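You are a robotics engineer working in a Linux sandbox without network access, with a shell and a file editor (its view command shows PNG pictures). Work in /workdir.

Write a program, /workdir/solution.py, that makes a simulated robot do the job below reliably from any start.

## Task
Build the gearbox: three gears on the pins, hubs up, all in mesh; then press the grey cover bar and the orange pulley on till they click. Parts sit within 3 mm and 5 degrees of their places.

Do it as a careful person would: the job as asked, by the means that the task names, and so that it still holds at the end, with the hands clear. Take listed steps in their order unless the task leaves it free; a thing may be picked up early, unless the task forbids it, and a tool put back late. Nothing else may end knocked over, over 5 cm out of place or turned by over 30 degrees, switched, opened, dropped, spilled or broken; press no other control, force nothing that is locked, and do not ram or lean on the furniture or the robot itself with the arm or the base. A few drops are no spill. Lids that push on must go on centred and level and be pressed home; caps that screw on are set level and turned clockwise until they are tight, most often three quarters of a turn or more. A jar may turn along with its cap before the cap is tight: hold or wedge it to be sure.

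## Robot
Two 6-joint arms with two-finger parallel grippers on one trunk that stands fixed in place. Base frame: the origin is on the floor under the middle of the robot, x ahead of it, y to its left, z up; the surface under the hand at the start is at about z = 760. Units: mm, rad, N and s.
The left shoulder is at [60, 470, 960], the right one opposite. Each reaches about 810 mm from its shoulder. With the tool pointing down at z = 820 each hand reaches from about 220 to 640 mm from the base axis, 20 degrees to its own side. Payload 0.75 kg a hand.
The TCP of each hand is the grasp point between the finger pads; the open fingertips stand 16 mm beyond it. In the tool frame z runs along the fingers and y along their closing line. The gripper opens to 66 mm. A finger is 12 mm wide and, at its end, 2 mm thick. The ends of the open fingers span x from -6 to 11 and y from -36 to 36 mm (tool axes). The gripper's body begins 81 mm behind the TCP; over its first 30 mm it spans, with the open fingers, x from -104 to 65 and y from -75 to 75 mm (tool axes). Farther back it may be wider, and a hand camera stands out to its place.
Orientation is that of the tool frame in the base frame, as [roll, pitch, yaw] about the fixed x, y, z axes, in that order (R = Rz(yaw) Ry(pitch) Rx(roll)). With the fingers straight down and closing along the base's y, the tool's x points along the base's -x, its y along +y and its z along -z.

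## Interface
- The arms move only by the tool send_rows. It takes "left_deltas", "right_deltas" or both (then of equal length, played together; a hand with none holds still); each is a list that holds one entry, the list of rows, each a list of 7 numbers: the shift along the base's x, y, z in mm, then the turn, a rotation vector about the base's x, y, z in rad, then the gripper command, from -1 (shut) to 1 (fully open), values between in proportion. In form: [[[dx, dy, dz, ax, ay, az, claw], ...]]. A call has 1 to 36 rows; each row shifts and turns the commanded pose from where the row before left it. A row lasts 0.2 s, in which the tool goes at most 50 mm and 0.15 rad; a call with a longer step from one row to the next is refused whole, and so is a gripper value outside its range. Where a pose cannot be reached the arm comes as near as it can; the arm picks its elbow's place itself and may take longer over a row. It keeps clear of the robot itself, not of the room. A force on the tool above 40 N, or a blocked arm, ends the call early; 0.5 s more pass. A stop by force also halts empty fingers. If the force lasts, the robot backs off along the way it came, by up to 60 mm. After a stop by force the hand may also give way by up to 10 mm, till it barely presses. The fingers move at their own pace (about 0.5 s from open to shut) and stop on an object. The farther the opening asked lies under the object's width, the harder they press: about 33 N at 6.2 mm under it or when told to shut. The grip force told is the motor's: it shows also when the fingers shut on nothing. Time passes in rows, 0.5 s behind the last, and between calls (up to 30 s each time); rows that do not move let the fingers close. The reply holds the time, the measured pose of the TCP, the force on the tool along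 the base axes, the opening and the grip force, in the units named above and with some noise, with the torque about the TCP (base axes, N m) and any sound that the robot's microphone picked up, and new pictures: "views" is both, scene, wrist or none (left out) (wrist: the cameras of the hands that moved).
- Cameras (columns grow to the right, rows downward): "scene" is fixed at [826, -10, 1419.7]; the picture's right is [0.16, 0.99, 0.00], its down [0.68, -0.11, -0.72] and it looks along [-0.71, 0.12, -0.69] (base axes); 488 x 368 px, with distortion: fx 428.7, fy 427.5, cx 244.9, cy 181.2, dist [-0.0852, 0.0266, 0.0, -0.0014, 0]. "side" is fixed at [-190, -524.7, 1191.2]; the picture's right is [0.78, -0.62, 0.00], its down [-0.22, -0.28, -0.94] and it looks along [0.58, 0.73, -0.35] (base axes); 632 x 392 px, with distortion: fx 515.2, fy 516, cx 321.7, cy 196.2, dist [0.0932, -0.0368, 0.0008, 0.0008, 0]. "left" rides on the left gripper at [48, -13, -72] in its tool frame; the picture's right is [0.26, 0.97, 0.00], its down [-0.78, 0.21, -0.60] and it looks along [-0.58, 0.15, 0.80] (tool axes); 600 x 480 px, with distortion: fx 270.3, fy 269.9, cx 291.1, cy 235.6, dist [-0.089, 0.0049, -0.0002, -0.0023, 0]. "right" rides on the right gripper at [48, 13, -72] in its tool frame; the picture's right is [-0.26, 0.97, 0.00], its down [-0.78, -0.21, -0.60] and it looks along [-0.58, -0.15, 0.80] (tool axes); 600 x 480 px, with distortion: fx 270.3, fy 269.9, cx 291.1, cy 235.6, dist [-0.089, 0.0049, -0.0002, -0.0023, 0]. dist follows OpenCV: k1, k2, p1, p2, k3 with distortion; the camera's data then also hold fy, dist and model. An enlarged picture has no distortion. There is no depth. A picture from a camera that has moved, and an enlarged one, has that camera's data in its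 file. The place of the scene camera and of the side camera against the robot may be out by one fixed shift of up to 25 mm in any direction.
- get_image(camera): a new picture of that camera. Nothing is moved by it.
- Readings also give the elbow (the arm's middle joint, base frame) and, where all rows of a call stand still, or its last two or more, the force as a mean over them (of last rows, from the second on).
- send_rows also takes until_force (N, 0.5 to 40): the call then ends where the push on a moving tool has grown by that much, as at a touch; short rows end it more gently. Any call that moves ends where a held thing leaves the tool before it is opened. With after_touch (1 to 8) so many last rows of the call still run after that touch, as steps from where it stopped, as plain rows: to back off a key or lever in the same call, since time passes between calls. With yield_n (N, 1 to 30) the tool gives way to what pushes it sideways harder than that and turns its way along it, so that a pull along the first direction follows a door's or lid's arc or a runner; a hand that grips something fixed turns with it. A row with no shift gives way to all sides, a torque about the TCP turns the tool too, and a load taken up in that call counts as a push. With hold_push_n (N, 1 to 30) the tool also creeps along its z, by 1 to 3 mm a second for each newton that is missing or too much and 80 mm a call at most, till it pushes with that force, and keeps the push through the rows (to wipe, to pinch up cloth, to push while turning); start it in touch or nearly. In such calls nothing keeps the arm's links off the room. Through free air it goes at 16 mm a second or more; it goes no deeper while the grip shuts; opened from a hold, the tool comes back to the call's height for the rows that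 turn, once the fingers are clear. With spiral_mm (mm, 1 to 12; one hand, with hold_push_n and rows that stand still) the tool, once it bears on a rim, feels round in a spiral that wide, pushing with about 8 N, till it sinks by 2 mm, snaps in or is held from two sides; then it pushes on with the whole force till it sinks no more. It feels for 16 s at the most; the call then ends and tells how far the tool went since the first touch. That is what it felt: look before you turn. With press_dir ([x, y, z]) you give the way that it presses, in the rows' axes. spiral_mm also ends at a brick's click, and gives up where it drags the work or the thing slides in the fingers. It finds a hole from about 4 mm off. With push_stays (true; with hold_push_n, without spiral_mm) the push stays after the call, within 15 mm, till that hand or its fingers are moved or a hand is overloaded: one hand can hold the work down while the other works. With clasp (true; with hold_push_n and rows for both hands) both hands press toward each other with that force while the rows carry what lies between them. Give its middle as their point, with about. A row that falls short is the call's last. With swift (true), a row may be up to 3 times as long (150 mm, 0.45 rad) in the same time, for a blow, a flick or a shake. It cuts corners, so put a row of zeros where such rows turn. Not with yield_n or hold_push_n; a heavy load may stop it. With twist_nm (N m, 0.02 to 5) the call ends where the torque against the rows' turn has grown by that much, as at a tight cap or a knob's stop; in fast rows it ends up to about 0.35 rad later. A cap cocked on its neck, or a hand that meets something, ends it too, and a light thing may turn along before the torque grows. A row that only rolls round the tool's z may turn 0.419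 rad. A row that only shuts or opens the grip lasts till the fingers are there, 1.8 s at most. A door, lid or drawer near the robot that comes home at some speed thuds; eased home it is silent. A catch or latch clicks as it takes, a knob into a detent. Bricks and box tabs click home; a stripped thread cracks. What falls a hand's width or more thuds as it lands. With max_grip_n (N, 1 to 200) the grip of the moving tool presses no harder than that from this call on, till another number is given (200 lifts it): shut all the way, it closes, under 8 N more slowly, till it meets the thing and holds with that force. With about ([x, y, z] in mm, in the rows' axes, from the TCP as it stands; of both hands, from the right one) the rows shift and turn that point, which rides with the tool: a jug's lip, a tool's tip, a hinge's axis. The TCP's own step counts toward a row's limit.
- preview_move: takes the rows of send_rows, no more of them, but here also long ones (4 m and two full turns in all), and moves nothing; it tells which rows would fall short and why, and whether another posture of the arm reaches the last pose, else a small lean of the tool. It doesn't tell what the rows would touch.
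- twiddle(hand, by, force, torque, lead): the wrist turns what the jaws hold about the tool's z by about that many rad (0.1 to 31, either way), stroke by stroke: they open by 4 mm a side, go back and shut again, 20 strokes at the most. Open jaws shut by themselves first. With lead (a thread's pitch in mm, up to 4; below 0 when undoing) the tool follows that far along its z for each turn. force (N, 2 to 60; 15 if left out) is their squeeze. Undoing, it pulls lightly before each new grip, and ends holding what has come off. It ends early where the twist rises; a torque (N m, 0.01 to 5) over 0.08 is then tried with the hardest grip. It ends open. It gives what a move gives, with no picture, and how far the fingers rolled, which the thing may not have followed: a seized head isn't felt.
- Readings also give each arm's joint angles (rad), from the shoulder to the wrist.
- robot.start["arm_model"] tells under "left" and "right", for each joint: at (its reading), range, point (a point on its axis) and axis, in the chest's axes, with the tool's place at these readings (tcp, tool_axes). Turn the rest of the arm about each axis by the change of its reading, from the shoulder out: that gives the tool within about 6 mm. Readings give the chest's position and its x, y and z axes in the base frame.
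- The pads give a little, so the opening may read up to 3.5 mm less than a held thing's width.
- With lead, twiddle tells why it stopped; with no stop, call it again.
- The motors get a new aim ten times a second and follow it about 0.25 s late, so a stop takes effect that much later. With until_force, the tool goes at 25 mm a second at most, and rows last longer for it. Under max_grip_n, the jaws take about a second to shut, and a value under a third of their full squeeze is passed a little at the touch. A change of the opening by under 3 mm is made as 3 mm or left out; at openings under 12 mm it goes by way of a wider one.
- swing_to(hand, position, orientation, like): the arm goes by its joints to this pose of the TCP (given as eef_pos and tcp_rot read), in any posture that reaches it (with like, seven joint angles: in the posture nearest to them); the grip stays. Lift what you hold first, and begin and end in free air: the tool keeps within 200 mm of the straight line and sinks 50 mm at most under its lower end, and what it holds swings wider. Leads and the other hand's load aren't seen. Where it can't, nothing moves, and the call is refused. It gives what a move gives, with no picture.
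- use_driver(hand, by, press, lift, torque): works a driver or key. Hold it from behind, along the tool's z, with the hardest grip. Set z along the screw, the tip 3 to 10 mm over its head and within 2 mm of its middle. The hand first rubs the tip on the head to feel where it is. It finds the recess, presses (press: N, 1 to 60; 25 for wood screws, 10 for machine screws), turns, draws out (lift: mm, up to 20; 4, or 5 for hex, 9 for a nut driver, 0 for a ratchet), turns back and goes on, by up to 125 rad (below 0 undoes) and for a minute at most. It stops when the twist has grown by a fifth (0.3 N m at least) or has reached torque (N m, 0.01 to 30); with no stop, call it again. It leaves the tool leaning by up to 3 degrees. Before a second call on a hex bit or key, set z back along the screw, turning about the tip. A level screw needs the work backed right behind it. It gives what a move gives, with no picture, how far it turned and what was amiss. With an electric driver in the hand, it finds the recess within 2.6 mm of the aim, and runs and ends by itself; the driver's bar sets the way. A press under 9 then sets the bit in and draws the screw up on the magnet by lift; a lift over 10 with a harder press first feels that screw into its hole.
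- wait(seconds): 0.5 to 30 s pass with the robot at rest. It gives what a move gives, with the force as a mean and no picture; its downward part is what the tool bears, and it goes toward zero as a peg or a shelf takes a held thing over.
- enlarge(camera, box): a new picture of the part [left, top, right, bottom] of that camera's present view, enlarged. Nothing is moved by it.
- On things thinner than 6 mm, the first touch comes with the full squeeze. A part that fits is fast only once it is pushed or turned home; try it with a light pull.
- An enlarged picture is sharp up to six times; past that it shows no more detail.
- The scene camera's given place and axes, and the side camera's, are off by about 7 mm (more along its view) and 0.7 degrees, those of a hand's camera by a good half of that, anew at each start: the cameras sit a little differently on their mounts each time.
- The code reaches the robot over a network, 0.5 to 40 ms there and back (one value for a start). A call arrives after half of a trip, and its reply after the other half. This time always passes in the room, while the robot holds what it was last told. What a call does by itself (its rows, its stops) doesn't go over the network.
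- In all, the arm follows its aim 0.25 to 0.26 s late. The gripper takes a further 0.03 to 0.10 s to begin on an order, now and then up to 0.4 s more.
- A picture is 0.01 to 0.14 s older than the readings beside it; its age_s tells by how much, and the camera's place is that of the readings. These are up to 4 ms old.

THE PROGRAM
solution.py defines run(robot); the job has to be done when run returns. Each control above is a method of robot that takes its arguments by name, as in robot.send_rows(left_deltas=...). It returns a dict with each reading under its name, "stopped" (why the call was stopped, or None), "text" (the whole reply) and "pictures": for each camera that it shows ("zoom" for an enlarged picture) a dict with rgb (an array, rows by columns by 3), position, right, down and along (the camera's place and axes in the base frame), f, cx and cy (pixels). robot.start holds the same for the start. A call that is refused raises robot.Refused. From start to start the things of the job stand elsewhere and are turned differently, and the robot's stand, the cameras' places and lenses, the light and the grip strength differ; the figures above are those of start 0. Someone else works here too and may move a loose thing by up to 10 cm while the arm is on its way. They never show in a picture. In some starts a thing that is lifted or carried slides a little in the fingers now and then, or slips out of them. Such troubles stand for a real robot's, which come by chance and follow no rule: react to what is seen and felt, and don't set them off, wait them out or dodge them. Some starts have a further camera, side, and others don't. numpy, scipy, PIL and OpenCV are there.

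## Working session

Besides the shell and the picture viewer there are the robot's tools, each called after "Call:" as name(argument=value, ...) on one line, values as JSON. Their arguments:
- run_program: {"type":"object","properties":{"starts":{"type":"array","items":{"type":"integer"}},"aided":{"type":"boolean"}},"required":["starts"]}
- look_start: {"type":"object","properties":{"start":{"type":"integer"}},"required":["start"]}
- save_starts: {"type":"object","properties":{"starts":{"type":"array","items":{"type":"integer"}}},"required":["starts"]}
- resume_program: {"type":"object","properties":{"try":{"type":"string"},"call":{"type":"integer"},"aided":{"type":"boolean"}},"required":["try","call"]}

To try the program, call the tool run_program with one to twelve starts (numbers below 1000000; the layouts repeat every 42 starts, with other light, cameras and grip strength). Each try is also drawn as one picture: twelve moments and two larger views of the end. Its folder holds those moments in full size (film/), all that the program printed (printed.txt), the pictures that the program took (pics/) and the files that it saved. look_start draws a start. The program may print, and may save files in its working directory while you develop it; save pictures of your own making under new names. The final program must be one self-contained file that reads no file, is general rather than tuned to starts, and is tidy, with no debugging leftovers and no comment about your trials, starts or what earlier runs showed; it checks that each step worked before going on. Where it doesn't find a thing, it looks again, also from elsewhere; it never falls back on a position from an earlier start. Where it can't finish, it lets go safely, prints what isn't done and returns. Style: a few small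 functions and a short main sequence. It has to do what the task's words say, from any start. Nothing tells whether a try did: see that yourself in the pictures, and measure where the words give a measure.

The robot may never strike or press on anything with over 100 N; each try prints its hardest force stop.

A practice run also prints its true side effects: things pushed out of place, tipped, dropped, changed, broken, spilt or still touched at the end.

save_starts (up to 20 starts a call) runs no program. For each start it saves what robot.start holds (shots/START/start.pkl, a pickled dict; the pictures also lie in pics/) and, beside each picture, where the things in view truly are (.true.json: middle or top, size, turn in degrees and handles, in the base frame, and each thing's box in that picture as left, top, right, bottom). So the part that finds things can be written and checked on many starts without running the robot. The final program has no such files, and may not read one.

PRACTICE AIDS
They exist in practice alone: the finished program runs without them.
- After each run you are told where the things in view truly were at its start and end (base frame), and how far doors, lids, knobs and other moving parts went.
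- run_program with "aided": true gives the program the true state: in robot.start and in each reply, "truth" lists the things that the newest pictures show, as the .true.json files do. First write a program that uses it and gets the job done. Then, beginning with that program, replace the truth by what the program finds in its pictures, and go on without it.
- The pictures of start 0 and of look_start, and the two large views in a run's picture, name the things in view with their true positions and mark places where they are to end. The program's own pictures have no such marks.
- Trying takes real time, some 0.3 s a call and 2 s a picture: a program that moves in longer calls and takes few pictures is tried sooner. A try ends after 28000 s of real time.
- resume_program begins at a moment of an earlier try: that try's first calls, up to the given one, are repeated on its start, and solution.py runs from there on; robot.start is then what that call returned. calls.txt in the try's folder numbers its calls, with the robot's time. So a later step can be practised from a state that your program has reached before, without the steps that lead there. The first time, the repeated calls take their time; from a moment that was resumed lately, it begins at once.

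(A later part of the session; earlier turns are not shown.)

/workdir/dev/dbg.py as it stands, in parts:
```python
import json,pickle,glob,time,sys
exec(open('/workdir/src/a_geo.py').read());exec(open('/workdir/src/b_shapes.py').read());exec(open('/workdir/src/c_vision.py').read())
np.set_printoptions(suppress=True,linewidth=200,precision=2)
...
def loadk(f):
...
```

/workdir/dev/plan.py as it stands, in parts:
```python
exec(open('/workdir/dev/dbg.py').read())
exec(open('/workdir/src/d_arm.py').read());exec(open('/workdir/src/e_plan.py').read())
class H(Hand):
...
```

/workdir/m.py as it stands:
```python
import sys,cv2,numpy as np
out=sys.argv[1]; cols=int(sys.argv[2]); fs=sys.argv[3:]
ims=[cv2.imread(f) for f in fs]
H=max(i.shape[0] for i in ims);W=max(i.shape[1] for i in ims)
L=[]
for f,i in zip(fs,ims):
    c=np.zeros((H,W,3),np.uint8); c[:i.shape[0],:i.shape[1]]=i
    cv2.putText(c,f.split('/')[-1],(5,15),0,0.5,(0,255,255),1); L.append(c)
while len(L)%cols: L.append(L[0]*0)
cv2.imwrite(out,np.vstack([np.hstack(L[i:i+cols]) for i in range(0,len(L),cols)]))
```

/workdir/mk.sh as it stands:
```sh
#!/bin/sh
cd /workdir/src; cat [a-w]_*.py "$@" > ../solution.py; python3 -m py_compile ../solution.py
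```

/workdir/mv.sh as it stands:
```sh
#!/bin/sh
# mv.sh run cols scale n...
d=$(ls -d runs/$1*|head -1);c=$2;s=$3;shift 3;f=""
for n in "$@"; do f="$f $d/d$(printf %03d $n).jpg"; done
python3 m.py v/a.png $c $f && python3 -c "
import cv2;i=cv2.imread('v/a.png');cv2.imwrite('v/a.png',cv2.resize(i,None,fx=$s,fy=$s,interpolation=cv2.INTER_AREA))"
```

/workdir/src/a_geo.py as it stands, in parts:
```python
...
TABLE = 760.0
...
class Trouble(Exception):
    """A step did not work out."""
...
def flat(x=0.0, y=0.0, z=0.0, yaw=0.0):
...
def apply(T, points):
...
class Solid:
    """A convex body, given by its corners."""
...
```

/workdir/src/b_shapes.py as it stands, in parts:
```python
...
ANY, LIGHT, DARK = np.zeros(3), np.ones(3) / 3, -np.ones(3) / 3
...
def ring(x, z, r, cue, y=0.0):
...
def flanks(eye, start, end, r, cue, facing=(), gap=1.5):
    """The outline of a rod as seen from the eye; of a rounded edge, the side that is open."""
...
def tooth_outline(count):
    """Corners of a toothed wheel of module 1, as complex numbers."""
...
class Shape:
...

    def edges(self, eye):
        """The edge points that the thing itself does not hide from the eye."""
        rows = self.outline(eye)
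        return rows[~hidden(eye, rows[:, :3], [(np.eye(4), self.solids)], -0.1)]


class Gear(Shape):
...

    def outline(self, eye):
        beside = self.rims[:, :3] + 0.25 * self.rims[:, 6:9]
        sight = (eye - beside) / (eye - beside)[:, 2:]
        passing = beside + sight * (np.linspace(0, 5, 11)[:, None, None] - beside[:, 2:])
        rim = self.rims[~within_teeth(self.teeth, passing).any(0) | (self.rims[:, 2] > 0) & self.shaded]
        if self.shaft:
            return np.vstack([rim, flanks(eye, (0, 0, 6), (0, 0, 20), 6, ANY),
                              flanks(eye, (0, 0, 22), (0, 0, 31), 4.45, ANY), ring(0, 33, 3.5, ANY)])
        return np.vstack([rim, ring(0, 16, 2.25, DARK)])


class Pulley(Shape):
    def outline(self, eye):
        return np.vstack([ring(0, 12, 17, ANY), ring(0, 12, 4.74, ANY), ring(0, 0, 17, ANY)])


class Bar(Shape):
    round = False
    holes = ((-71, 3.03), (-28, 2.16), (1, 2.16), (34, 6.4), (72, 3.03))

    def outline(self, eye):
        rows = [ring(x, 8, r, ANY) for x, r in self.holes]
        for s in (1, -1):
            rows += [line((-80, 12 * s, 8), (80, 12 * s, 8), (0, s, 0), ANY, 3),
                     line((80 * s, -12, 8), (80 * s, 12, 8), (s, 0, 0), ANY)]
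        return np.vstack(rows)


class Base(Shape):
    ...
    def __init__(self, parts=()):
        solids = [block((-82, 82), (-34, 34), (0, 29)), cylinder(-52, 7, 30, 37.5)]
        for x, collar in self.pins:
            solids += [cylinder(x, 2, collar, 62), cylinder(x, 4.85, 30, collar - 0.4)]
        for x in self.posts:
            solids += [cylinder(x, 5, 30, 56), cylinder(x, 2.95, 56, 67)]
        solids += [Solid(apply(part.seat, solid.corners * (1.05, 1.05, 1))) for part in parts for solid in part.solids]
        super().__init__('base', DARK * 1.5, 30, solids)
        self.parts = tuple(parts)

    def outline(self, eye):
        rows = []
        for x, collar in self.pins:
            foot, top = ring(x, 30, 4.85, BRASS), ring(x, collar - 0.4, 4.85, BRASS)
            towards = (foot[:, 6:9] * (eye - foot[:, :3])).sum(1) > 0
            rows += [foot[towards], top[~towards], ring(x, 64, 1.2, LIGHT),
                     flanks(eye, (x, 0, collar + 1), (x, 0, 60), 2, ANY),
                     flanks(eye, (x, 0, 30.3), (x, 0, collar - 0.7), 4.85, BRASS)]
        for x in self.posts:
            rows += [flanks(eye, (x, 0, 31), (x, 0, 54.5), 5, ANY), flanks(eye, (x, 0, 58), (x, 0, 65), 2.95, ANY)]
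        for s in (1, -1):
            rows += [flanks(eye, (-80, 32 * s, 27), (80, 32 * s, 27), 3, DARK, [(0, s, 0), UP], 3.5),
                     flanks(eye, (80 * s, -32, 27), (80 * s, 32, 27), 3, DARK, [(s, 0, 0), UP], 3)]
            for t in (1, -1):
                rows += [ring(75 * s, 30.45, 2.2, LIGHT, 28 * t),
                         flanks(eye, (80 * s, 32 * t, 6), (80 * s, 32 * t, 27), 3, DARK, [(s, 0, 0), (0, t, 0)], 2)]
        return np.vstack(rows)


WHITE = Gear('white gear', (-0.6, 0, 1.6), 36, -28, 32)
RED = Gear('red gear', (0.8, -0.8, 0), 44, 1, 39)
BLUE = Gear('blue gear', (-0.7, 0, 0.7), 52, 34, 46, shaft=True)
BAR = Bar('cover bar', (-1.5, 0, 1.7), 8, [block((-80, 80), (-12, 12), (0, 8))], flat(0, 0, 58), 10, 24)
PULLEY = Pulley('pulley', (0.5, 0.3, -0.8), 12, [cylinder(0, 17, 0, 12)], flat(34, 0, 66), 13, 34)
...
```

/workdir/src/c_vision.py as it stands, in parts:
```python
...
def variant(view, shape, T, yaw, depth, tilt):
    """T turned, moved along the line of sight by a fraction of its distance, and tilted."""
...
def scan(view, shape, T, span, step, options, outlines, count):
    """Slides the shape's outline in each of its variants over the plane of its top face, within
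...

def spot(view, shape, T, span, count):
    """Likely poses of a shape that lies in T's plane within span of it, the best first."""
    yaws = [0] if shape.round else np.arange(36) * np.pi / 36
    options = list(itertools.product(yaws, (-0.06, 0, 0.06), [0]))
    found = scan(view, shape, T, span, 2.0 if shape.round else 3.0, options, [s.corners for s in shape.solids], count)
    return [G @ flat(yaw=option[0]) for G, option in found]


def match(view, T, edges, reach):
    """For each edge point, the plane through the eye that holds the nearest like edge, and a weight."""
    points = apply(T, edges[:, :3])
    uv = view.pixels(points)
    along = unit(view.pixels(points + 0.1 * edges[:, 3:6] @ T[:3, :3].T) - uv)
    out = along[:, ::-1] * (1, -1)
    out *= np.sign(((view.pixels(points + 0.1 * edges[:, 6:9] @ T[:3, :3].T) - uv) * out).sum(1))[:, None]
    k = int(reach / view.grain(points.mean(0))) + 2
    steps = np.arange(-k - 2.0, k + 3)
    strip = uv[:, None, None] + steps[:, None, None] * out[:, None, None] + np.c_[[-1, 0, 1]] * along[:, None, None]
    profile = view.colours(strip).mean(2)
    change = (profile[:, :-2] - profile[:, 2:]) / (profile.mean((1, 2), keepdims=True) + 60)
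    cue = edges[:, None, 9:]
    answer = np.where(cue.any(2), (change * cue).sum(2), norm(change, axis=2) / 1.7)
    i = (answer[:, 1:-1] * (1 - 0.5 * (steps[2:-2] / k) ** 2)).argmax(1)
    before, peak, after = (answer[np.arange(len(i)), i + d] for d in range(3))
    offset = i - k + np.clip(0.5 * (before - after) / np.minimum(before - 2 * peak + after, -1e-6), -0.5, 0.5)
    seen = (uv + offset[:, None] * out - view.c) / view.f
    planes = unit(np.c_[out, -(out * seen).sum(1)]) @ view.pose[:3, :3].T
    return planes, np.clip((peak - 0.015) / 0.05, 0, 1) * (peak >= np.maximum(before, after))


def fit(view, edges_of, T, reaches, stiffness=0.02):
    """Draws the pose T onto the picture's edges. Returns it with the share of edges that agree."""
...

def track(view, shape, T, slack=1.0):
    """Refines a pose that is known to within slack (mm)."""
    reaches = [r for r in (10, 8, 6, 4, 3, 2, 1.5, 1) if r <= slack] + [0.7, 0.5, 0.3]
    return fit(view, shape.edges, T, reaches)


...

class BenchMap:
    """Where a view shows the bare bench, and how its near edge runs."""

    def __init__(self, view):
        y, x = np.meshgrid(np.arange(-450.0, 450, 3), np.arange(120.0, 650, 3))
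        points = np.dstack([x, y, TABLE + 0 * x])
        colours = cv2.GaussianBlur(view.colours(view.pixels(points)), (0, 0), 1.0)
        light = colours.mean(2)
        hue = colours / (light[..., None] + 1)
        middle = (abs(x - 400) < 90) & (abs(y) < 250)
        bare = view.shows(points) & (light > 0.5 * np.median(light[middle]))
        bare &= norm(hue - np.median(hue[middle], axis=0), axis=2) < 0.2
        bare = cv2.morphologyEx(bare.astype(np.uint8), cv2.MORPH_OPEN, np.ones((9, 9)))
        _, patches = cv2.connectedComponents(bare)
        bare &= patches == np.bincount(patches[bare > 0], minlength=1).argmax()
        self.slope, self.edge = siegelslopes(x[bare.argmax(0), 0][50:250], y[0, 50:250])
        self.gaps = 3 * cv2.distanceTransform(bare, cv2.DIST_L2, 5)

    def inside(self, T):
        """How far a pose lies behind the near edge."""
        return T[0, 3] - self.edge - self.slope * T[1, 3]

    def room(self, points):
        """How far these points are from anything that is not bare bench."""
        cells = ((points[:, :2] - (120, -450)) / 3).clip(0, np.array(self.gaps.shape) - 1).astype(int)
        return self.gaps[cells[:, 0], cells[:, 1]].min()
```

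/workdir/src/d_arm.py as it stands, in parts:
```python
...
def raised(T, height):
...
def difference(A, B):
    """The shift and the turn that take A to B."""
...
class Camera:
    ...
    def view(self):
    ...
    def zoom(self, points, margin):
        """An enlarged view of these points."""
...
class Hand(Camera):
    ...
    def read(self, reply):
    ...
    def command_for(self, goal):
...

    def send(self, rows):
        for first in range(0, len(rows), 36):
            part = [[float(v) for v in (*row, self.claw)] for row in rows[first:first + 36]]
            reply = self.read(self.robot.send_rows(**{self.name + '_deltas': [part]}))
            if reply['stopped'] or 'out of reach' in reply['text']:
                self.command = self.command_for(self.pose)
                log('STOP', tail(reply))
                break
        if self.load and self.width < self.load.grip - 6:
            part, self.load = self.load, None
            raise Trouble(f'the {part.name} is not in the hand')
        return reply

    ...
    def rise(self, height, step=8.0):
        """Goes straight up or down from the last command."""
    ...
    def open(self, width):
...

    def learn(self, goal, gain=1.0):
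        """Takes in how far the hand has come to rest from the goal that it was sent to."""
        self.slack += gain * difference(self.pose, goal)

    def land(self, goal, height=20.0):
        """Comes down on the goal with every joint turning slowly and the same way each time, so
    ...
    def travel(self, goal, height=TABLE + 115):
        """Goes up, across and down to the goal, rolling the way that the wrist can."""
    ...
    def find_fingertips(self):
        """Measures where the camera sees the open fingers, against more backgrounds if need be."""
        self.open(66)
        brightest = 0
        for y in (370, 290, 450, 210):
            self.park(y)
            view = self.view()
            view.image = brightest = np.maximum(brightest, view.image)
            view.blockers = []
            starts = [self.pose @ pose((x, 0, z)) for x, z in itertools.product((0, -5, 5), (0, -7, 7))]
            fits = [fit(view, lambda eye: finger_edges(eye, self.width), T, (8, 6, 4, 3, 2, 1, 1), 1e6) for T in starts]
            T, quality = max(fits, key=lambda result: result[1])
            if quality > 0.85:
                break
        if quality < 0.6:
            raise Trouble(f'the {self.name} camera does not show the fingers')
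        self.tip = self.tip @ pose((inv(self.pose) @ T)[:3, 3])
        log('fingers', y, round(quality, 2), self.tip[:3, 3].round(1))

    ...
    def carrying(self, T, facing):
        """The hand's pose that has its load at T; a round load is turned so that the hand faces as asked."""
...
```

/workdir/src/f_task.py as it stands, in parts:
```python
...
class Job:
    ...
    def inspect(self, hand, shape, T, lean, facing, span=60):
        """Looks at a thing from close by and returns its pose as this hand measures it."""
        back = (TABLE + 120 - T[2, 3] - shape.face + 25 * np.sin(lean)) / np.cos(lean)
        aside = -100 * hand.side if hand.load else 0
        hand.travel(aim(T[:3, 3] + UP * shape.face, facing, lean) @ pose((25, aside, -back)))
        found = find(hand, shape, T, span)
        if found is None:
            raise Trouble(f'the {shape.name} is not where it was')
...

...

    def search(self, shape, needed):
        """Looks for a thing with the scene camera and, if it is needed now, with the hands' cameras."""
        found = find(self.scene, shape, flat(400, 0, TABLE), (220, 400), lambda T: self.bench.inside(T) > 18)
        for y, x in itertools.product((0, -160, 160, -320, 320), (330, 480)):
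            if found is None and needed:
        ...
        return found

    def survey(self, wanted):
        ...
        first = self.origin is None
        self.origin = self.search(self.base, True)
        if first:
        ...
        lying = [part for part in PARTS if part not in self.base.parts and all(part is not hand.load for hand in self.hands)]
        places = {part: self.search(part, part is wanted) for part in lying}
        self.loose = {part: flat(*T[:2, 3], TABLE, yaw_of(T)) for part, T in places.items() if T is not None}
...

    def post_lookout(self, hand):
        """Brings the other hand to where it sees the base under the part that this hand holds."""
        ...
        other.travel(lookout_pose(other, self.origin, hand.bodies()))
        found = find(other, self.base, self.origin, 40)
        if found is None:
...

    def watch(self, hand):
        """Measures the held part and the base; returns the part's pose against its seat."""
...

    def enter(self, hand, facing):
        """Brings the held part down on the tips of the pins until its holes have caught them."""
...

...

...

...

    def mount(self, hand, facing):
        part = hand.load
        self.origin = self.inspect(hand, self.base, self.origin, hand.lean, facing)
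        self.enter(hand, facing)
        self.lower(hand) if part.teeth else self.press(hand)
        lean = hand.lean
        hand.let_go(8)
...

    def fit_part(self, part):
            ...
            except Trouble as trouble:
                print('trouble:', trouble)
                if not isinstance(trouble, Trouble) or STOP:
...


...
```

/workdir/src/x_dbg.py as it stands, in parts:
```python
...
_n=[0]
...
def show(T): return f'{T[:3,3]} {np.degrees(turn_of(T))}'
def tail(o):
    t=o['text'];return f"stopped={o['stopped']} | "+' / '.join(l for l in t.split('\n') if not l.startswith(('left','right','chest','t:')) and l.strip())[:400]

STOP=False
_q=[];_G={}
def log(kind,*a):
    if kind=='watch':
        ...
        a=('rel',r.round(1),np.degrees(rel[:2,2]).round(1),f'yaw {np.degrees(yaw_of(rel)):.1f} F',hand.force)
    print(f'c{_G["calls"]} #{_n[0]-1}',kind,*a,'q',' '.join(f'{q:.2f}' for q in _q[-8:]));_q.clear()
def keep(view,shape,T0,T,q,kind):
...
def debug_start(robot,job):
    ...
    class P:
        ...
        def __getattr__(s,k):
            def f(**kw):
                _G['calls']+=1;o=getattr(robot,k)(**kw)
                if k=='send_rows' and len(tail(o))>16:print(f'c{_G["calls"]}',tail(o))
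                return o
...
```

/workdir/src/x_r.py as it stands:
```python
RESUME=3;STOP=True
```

```bash
cd /workdir && python3 - <<'E'
p='src/f_task.py';s=open(p).read()
old=s[s.index("    def enter(self, hand, facing):"):s.index("    def mount(self")]
new='''    def set_on(self, hand, facing):
        """Brings the held part down on the tips of its pins until it has caught them and is down."""
        part = hand.load
        top = BLUE.seat[2, 3] + BLUE.height - part.seat[2, 3] if part is BAR else part.entry

        def goal_at(height):
            return hand.carrying(self.origin @ raised(part.seat, height), facing)

        hand.travel(goal_at(top + 22))
        if part is BAR:
            self.post_lookout(hand)
        self.watch(hand)
        for height in (top + 14, top + 6):
            goal = goal_at(height)
            hand.land(goal)
            self.watch(hand)
            hand.learn(goal)
        for _ in range(12):
            goal = goal_at(part.entry - 5)
            hand.land(goal, top - part.entry + 20)
            gap = self.watch(hand)[2, 3]
            miss = difference(hand.pose, goal)
            if gap < part.entry - 1.5 and self.lower(hand, gap):
                return
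            hand.rise(top + 15 - (inv(self.origin @ part.seat) @ hand.pose @ hand.held)[2, 3] + 5)
            self.watch(hand)
            hand.slack += miss * (0.5, 0.5, 0, 0.5, 0.5, 0.5)
        raise Trouble(f'the {part.name} does not find its pins')

    def lower(self, hand, gap):
        """Slides the part down its pins, feeling round for the way where it catches on an edge."""
        snags = 0
        while gap > 2.6 and snags < 3:
            before = gap
            if hand.force[2] < 7:
                hand.rise(-min(gap, 15), 2)
            else:
                hand.push(10, spiral_mm=3)
            gap = self.watch(hand)[2, 3]
            snags += gap > before - 1
        return gap <= 2.6

    def press(self, hand):
        """Presses the held part down until it clicks."""
        for force in (22, 30, 30):
            reply = hand.push(force)
            log('press', force, hand.force)
            if any(sound in reply.get('heard', '') for sound in ('snap', 'click')):
                return
        raise Trouble(f'the {hand.load.name} does not click')

'''
s=s.replace(old,new)
s=s.replace("""        self.enter(hand, facing)
        self.lower(hand) if part.teeth else self.press(hand)
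""","""        self.set_on(hand, facing)
        if not part.teeth:
            self.press(hand)
        hand.rise(0)
        log('rest', hand.force)
""")
open(p,'w').write(s)
p='src/d_arm.py';s=open(p).read()
s=s.replace("""    def send(self, rows):""","""    def send(self, rows, **manner):""")
s=s.replace("**{self.name + '_deltas': [part]}))","**{self.name + '_deltas': [part]}, **manner))")
s=s.replace("if reply['stopped'] or 'out of reach' in reply['text']:","if manner or reply['stopped'] or 'out of reach' in reply['text']:")
s=s.replace("                log('STOP', tail(reply))\n","")
s=s.replace("""    def learn(self""","""    def push(self, force, **manner):
        return self.send([np.zeros(6)] * 12, hold_push_n=force, press_dir=[0, 0, -1], **manner)

    def learn(self""")
open(p,'w').write(s)
p='src/b_shapes.py';s=open(p).read()
s=s.replace("flat(0, 0, 58), 10, 24)","flat(0, 0, 58), 11, 24)")
open(p,'w').write(s)
p='src/x_dbg.py';s=open(p).read()
old=s[s.index("def tail(o):"):s.index("STOP=False")]
s=s.replace(old,'''def tail(o):
    L=[l for l in o['text'].split('\\n') if not l.startswith(('left','right','chest','t:','stops so far')) and l.strip()]
    return ' / '.join(L).replace('; the commanded pose is now the measured one','').replace('(the readings are from after the stop)','')[:260]

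''')
s=s.replace("len(tail(o))>16","tail(o)")
open(p,'w').write(s)
E
./mk.sh x_dbg.py x_r.py
```

```text
(no output)
```

Call:
resume_program(try="018_start0", call=229, aided=true)

```text
start 0: the program ran to its end; ended at 360 s after 67 calls; force stops 0; side effects: none; picture: runs/022_start0/film.png
truly, at the start (base frame, mm): gearbox base middle [349.0, 6.0, 794.0], turned -108.0 degrees; white gear middle [283.0, -140.0, 768.0], turned 37.0 degrees; red gear middle [411.0, 170.0, 768.0], turned 39.0 degrees; blue gear middle [408.0, 276.0, 776.0], turned 179.0 degrees; cover bar middle [255.0, 77.0, 764.0], turned -92.0 degrees; pulley middle [433.0, -122.0, 766.0], turned 89.0 degrees; green practice board middle [495.0, 15.0, 774.0], turned -90.0 degrees; steel board holder middle [495.0, 15.0, 767.0], turned -90.0 degrees; soldering iron middle [561.0, -105.0, 799.0], turned -90.0 degrees; soldering iron rest middle [560.0, -90.0, 783.0], turned -90.0 degrees; tester contact spring middle [521.0, 232.0, 785.0], slid to -0.0 (shut 0.0, open 2.0); first bay contact spring middle [576.0, 80.0, 791.0], slid to -0.0 (shut 0.0, open 2.0); test button middle [526.0, 188.0, 780.0], slid to -0.0 (shut 0.0, open 2.0); yellow battery tester middle [545.0, 205.0, 774.0], turned -94.0 degrees; white battery charger middle [620.0, 65.0, 777.0], turned -88.0 degrees; yellow bell button middle [552.0, 373.0, 779.0], slid to -0.0 (shut 0.0, open 2.0)
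truly, at the end (base frame, mm): gearbox base middle [347.0, 7.0, 794.0], turned -109.0 degrees; white gear middle [357.0, 33.0, 800.0], turned 17.0 degrees; red gear middle [347.0, 6.0, 807.0], turned 15.0 degrees; blue gear middle [336.0, -25.0, 822.0], turned 144.0 degrees; cover bar middle [347.0, 7.0, 821.0], turned -109.0 degrees; pulley middle [433.0, -122.0, 766.0], turned 89.0 degrees; green practice board middle [495.0, 15.0, 774.0], turned -90.0 degrees; steel board holder middle [495.0, 15.0, 767.0], turned -90.0 degrees; first bay contact spring middle [576.0, 80.0, 791.0], slid to -0.0 (shut 0.0, open 2.0); test button middle [526.0, 188.0, 780.0], slid to -0.0 (shut 0.0, open 2.0); soldering iron rest middle [560.0, -90.0, 783.0], turned -90.0 degrees; tester contact spring middle [521.0, 232.0, 785.0], slid to -0.0 (shut 0.0, open 2.0); yellow battery tester middle [545.0, 205.0, 774.0], turned -94.0 degrees; soldering iron middle [561.0, -105.0, 799.0], turned -90.0 degrees; white battery charger middle [620.0, 65.0, 777.0], turned -88.0 degrees; red AA cell middle [720.0, 155.0, 771.0], turned -87.0 degrees
truly, parts that move: tester contact spring slides from 0 (shut) to 2 (open) mm: -0 at the start, -0 to -0 on the way, -0 at the end; first bay contact spring slides from 0 (shut) to 2 (open) mm: -0 at the start, -0 to -0 on the way, -0 at the end; test button slides from 0 (shut) to 2 (open) mm: -0 at the start, -0 to -0 on the way, -0 at the end; yellow bell button slides from 0 (shut) to 2 (open) mm: -0 at the start, -0 to -0 on the way, -0 at the end; servo dial turns from 0 (shut) to 180 (open) degrees: 0 at the start, 0 to 0 on the way, 0 at the end; motor switch slides from 0 (shut) to 12 (open) mm: 0 at the start, 0 to 0 on the way, 0 at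 the end; board power switch slides from 0 (shut) to 12 (open) mm: 0 at the start, 0 to 0 on the way, 0 at the end; top desk drawer slides from 0 (shut) to 360 (open) mm: 0 at the start, 0 to 0 on the way, 0 at the end
c2 #-1 fingers 370 0.97 [ 7.6 -3.4  8.9] q 
c4 #-1 fingers 370 0.98 [ 7.6 -0.6 13.8] q 
c18 #4 plan cover bar left 0.1 -0.5 q 0.90 0.82 0.91 1.00 0.99
c25 #6 pick 20.0 [  2.9   0.8 -21.3] [-0.5 -0.4  1.9] q 0.97 0.95
c27 #7 pick 6 [ 0.3 -1.3 -6.5] [-0.8  2.3  2.1] q 0.92
c29 #8 pick 0 [0.7 0.8 0.3] [-0.4  1.1  2.4] q 0.94
c42 #14 watch rel [-2.5 -1.8 35.7] [-0.5 -0.5] yaw -1.1 F [-3.7  5.4  0.1] q 0.93 0.82 0.77 0.95 0.93 0.74
c45 #17 watch rel [ 2.5  1.  33.7] [-0.4 -0.1] yaw 0.0 F [ 1.4 -2.   2. ] q 0.96 0.96 0.73
c48 #20 watch rel [ 0.3  0.9 26.1] [-0.  0.] yaw 0.2 F [ 1.3 -1.4  2.2] q 0.97 0.94 0.78
c51 #23 watch rel [ 0.1 -0.8  8.4] [-0.1 -0. ] yaw 0.3 F [ 1.9 -2.7  8.8] q 0.92 0.90 0.85
c52 the left tool went since the first touch: [0.1, 0.2, -7.6] / stopped in row 12 (left hand): it sank and bears again, or is held from two sides
c54 #26 watch rel [-0.1 -0.7  0.8] [-0.1  0.3] yaw 0.0 F [-2.3  2.5  1.2] q 0.84 0.82 0.86
c55 #26 press 22 [-4.8  9.1 22.8] q 
c56 heard: snap
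c56 #26 press 30 [-8.1 14.2 29. ] q 
c57 #26 rest [-8.  13.7 30.5] q 
trouble: the cover bar is not where it was
not done: the cover bar is not where it was
```

```bash
cd /workdir && ./mv.sh 022 2 1 27 28
```

```text
(no output)
```

View /workdir/v/a.png

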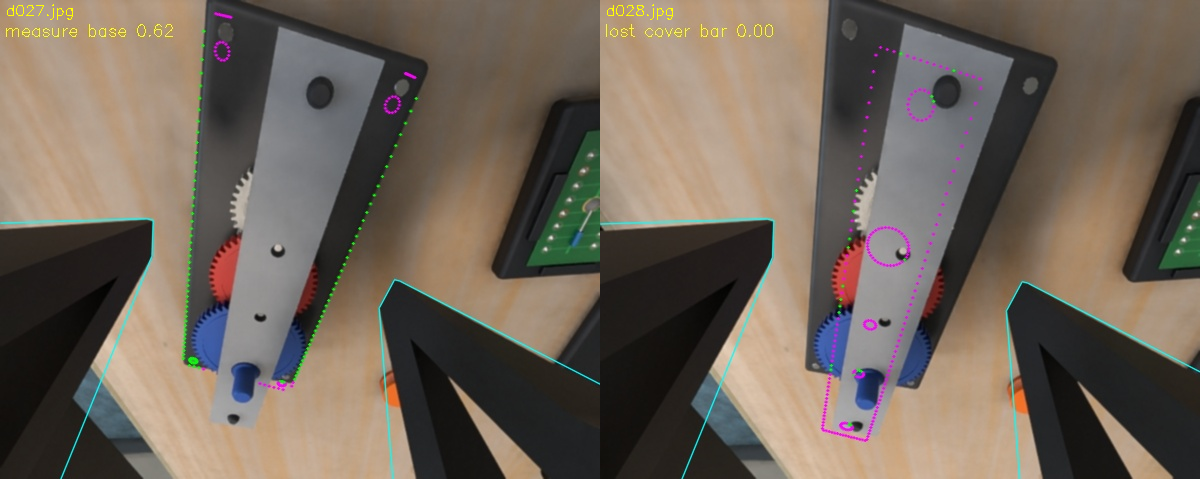

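```bash
cd /workdir && python3 - <<'E'
p='src/b_shapes.py';s=open(p).read()
s=s.replace("""                         flanks(eye, (80 * s, 32 * t, 6), (80 * s, 32 * t, 27), 3, DARK, [(s, 0, 0), (0, t, 0)], 2)]
""","""                         flanks(eye, (80 * s, 32 * t, 6), (80 * s, 32 * t, 27), 3, DARK, [(s, 0, 0), (0, t, 0)], 2)]
        for part in self.parts:
            shift = part.seat[:3, 3]
            rows.append(part.smooth_outline(eye - shift) + np.r_[shift, np.zeros(9)])
""")
s=s.replace("""        solids += [Solid(apply(part.seat, solid.corners * (1.05, 1.05, 1))) for part in parts for solid in part.solids]
""","""        solids += [Solid(apply(part.seat, solid.corners)) for part in parts for solid in part.solids]
""")
s=s.replace("""        if self.shaft:
            return np.vstack([rim, flanks(eye, (0, 0, 6), (0, 0, 20), 6, ANY),
                              flanks(eye, (0, 0, 22), (0, 0, 31), 4.45, ANY), ring(0, 33, 3.5, ANY)])
        return np.vstack([rim, ring(0, 16, 2.25, DARK)])
""","""        top = ring(0, 33, 3.5, ANY) if self.shaft else ring(0, 16, 2.25, DARK)
        return np.vstack([rim, top, self.smooth_outline(eye)])

    def smooth_outline(self, eye):
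        if not self.shaft:
            return np.zeros((0, 12))
        return np.vstack([flanks(eye, (0, 0, 6), (0, 0, 20), 6, ANY), flanks(eye, (0, 0, 22), (0, 0, 31), 4.45, ANY)])
""")
s=s.replace("""    def edges(self, eye):""","""    def outline(self, eye):
        return self.smooth_outline(eye)

    def edges(self, eye):""")
s=s.replace("""class Pulley(Shape):
    def outline""","""class Pulley(Shape):
    def smooth_outline""")
s=s.replace("""(72, 3.03))

    def outline""","""(72, 3.03))

    def smooth_outline""")
s=s.replace("flat(0, 0, 58), 11, 24)","flat(0, 0, 57.5), 11.5, 24)")
open(p,'w').write(s)

p='src/c_vision.py';s=open(p).read()
old=s[s.index("def track(view"):s.index("class BenchMap")]
new='''def best(results):
    return max(results, key=lambda result: result[1])


def track(view, shape, T, slack=1.0):
    """Refines a pose that is known to within slack (mm)."""
    reaches = [r for r in (10, 8, 6, 4, 3, 2, 1.5, 1) if r <= slack] + [0.7, 0.5, 0.3]
    return fit(view, shape.edges, T, reaches)


def slide(view, shape, T):
    """Refines the pose of a long thing whose place along its length is unsure."""
    return best(track(view, shape, T @ flat(x), 4) for x in (-8, -4, 0, 4, 8))


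def measure(view, shape, T):
    """Refines a rough pose, which may be off by some mm and, for a long thing, end for end."""
    if not shape.round:
        found = best(track(view, shape, T @ flat(yaw=yaw), slack) for yaw in (0, np.pi) for slack in (10, 4))
        if found[1] < 0.8:
            found = best([found] + [slide(view, shape, found[0] @ flat(yaw=yaw)) for yaw in (0, np.pi)])
        return found
    yaws, step, outline = [0], 0.6, shape.corners
    if shape.teeth:
        corners = tooth_outline(shape.teeth)
        yaws, step = np.arange(4) * np.pi / 2 / shape.teeth, 0.35
        outline = np.c_[corners.real, corners.imag, shape.face + 0 * corners.real]
    options = list(itertools.product(yaws, np.arange(-0.09, 0.1, 0.03), (-0.06, 0, 0.06)))
    return best(track(view, shape, variant(view, shape, G, *option), 1 if shape.teeth else 1.5)
                for G, option in scan(view, shape, T, 7, step, options, [outline], 3))


def find(camera, shape, T, span, plausible=lambda guess: True):
    """Searches the camera's view around T for a shape; returns its pose or None."""
    guesses = [guess for guess in spot(camera.view(), shape, T, span, 40) if plausible(guess)]
    found = None, 0.55
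    for guess in guesses[:4]:
        found = best([found, measure(camera.zoom(apply(guess, shape.corners), 14), shape, guess)])
        if found[1] > 0.68:
            break
    return found[0]


def follow(view, shape, T):
    """The pose of a thing that was at T a moment ago."""
    found = track(view, shape, T, 1.5)
    if found[1] < 0.65:
        found = best([found, (measure if shape.round else slide)(view, shape, T)])
    if found[1] < 0.45:
        raise Trouble(f'the {shape.name} is not where it was')
    return found[0]


'''
s=s.replace(old,new)
open(p,'w').write(s)

p='src/d_arm.py';s=open(p).read()
s=s.replace("if manner or reply['stopped'] or","if reply['stopped'] or")
s=s.replace("""    def push(self, force, **manner):
        return self.send([np.zeros(6)] * 12, hold_push_n=force, press_dir=[0, 0, -1], **manner)
""","""    def push(self, force, **manner):
        return self.send([np.zeros(6)] * 12, hold_push_n=force, press_dir=[0, 0, -1], **manner)

    def ease(self):
        \"\"\"Takes off what is left of a push.\"\"\"
        for _ in range(8):
            if self.force[2] < 6:
                break
            self.rise(0.6 * self.force[2], 4)
        self.command = self.command_for(self.pose)
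""")
s=s.replace("T, quality = max(fits, key=lambda result: result[1])","T, quality = best(fits)")
open(p,'w').write(s)
p='src/f_task.py';s=open(p).read()
s=s.replace("""        hand.rise(0)
        log('rest', hand.force)
""","""        log('rest', hand.force)
""")
s=s.replace("""            if any(sound in reply.get('heard', '') for sound in ('snap', 'click')):
                return
        raise""","""            if any(sound in reply.get('heard', '') for sound in ('snap', 'click')):
                return hand.ease()
        hand.ease()
        raise""")
open(p,'w').write(s)
E
cat > dev/reg.py <<'E'
exec(open('/workdir/dev/dbg.py').read())
for f in sorted(sum([glob.glob(f'/workdir/runs/{r}_*/k*.pkl') for r in sys.argv[1:]],[])):
    k=pickle.load(open(f,'rb'))
    if k['name']!='base' or k['kind']!='measure':continue
    v,sh,k=loadk(f);t=time.time();T,q=measure(v,sh,k['T0']);t=time.time()-t
    qf=slide(v,sh,T@flat(yaw=np.pi))[1]
    print(f[14:17],f[-7:-4],k['parts'],'blk',len(v.blockers),f"old {k['q']:.2f} new {q:.2f} flipped {qf:.2f} moved {norm((T-k['T'])[:3,3]):.1f} {t:.1f}s")
E
python3 dev/reg.py 018 020 022
```

```text
018 000 0 blk 0 old 0.81 new 0.78 flipped 0.40 moved 0.1 1.0s
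018 001 0 blk 1 old 0.76 new 0.72 flipped 0.51 moved 0.0 1.2s
018 002 0 blk 0 old 0.80 new 0.78 flipped 0.42 moved 0.0 1.1s
018 010 0 blk 0 old 0.82 new 0.78 flipped 0.42 moved 0.0 1.0s
018 022 0 blk 2 old 0.73 new 0.60 flipped 0.51 moved 0.5 1.0s
018 039 1 blk 1 old 0.68 new 0.64 flipped 0.47 moved 0.1 1.1s
018 041 1 blk 0 old 0.83 new 0.82 flipped 0.48 moved 0.0 0.4s
018 052 1 blk 2 old 0.76 new 0.70 flipped 0.52 moved 0.6 1.2s
018 067 2 blk 1 old 0.71 new 0.71 flipped 0.55 moved 0.1 1.1s
018 069 2 blk 0 old 0.88 new 0.85 flipped 0.53 moved 0.1 0.4s
018 078 2 blk 2 old 0.44 new 0.69 flipped 0.51 moved 7.3 1.2s
018 079 2 blk 2 old 0.16 new 0.17 flipped 0.14 moved 8.9 1.3s
018 080 2 blk 2 old 0.20 new 0.23 flipped 0.25 moved 7.2 1.2s
018 081 2 blk 2 old 0.16 new 0.19 flipped 0.16 moved 0.9 1.1s
018 082 2 blk 0 old 0.88 new 0.84 flipped 0.53 moved 0.1 0.4s
018 085 2 blk 2 old 0.71 new 0.70 flipped 0.45 moved 0.6 1.1s
018 102 3 blk 1 old 0.90 new 0.86 flipped 0.57 moved 0.0 0.4s
018 104 3 blk 0 old 0.90 new 0.88 flipped 0.56 moved 0.3 0.3s
018 113 3 blk 2 old 0.84 new 0.85 flipped 0.64 moved 0.2 0.4s
018 118 3 blk 0 old 0.91 new 0.88 flipped 0.57 moved 0.1 0.4s
018 120 3 blk 2 old 0.86 new 0.83 flipped 0.64 moved 0.2 0.4s
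018 125 3 blk 0 old 0.91 new 0.89 flipped 0.60 moved 0.1 0.4s
018 127 3 blk 2 old 0.79 new 0.83 flipped 0.64 moved 0.3 0.4s
018 132 3 blk 0 old 0.91 new 0.89 flipped 0.59 moved 0.1 0.4s
018 134 3 blk 2 old 0.83 new 0.83 flipped 0.65 moved 0.2 0.4s
018 139 3 blk 0 old 0.90 new 0.88 flipped 0.58 moved 0.1 0.4s
018 141 3 blk 2 old 0.82 new 0.82 flipped 0.63 moved 0.2 0.4s
020 000 3 blk 0 old 0.90 new 0.89 flipped 0.59 moved 0.3 0.4s
020 001 3 blk 1 old 0.81 new 0.77 flipped 0.63 moved 0.1 1.3s
020 002 3 blk 0 old 0.91 new 0.88 flipped 0.60 moved 0.1 0.4s
020 010 3 blk 2 old 0.85 new 0.83 flipped 0.60 moved 0.2 0.4s
020 011 3 blk 1 old 0.70 new 0.73 flipped 0.45 moved 0.4 1.3s
020 054 4 blk 1 old 0.97 new 0.82 flipped 0.66 moved 0.7 0.5s
020 056 4 blk 0 old 0.38 new 0.41 flipped 0.45 moved 47.4 1.6s
020 057 4 blk 0 old 0.08 new 0.30 flipped 0.32 moved 72.8 1.5s
020 058 4 blk 0 old 0.14 new 0.16 flipped 0.14 moved 24.5 1.6s
020 059 4 blk 0 old 0.93 new 0.94 flipped 0.59 moved 1.3 0.5s
020 066 4 blk 2 old 0.09 new 0.16 flipped 0.14 moved 7.1 1.5s
020 067 4 blk 2 old 0.86 new 0.77 flipped 0.62 moved 0.5 1.5s
020 102 5 blk 1 old 0.93 new 0.72 flipped 0.42 moved 0.8 1.9s
022 000 3 blk 0 old 0.90 new 0.90 flipped 0.59 moved 0.3 0.4s
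022 001 3 blk 1 old 0.82 new 0.78 flipped 0.64 moved 0.1 1.3s
022 002 3 blk 0 old 0.91 new 0.91 flipped 0.61 moved 0.3 0.4s
022 010 3 blk 2 old 0.82 new 0.83 flipped 0.59 moved 0.2 0.4s
022 011 3 blk 1 old 0.77 new 0.73 flipped 0.47 moved 0.2 1.1s
022 027 4 blk 1 old 0.62 new 0.89 flipped 0.75 moved 5.0 0.6s
```

```bash
cd /workdir && python3 - <<'E'
p='src/c_vision.py';s=open(p).read()
old=s[s.index("def spot(view"):s.index("def match(")]
new='''def spot(camera, shape, T, span, plausible=lambda guess: True):
    """Yields likely poses of a shape that lies in T's plane within span of it, the best first."""
    yaws = [0] if shape.round else np.arange(36) * np.pi / 36
    options = list(itertools.product(yaws, (-0.06, 0, 0.06), [0]))
    outlines = [solid.corners for solid in shape.solids]
    found = scan(camera.view(), shape, T, span, 2.0 if shape.round else 3.0, options, outlines, 40)
    yield from itertools.islice(filter(plausible, (G @ flat(yaw=option[0]) for G, option in found)), 5)


'''
s=s.replace(old,new)
old=s[s.index("def find(camera"):s.index("def follow(")]
new='''def find(camera, shape, *guesses):
    """Looks closely at these lists of guesses in turn; returns the shape's pose or None."""
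    found = None, 0.55
    for guess in itertools.chain(*guesses):
        found = best([found, measure(camera.zoom(apply(guess, shape.corners), 14), shape, guess)])
        if found[1] > 0.68:
            break
    return found[0]


'''
s=s.replace(old,new).replace("if found[1] < 0.8:","if found[1] < 0.85:")
open(p,'w').write(s)
p='src/f_task.py';s=open(p).read()
s=s.replace("found = find(hand, shape, T, span)","found = find(hand, shape, spot(hand, shape, T, span))")
s=s.replace("found = find(other, self.base, self.origin, 40)","found = find(other, self.base, spot(other, self.base, self.origin, 40))")
s=s.replace('''    def search(self, shape, needed):''','''    def search(self, shape, last, needed):''')
s=s.replace('''        found = find(self.scene, shape, flat(400, 0, TABLE), (220, 400), lambda T: self.bench.inside(T) > 18)
''','''        anywhere = spot(self.scene, shape, flat(400, 0, TABLE), (220, 400), lambda T: self.bench.inside(T) > 18)
        found = find(self.scene, shape, [] if last is None else [last], anywhere)
''')
s=s.replace("self.search(self.base, True)","self.search(self.base, self.origin, True)").replace("self.search(part, part is wanted)","self.search(part, self.loose.get(part), part is wanted)")
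s=s.replace("print('trouble:', trouble)","log('trouble:', trouble)")
open(p,'w').write(s)
p='src/x_dbg.py';s=open(p).read()
s=s.replace("""    print(f'c{_G["calls"]} #{_n[0]-1}',kind,*a,'q',' '.join(f'{q:.2f}' for q in _q[-8:]));_q.clear()""","""    with open('log.txt','a') as f:print(f'c{_G["calls"]} #{_n[0]-1}',kind,*a,'q',' '.join(f'{q:.2f}' for q in _q[-8:]),file=f)
    if kind in('trouble:','heard'):print(f'c{_G["calls"]} #{_n[0]-1}',*a)
    _q.clear()""")
s=s.replace("""print(f'c{_G["calls"]}',tail(o))""","""log('heard' if 'heard' in o or 'limit' in o['text'] else 'said',tail(o))""")
open(p,'w').write(s)
E
./mk.sh x_dbg.py
```

```text
(no output)
```

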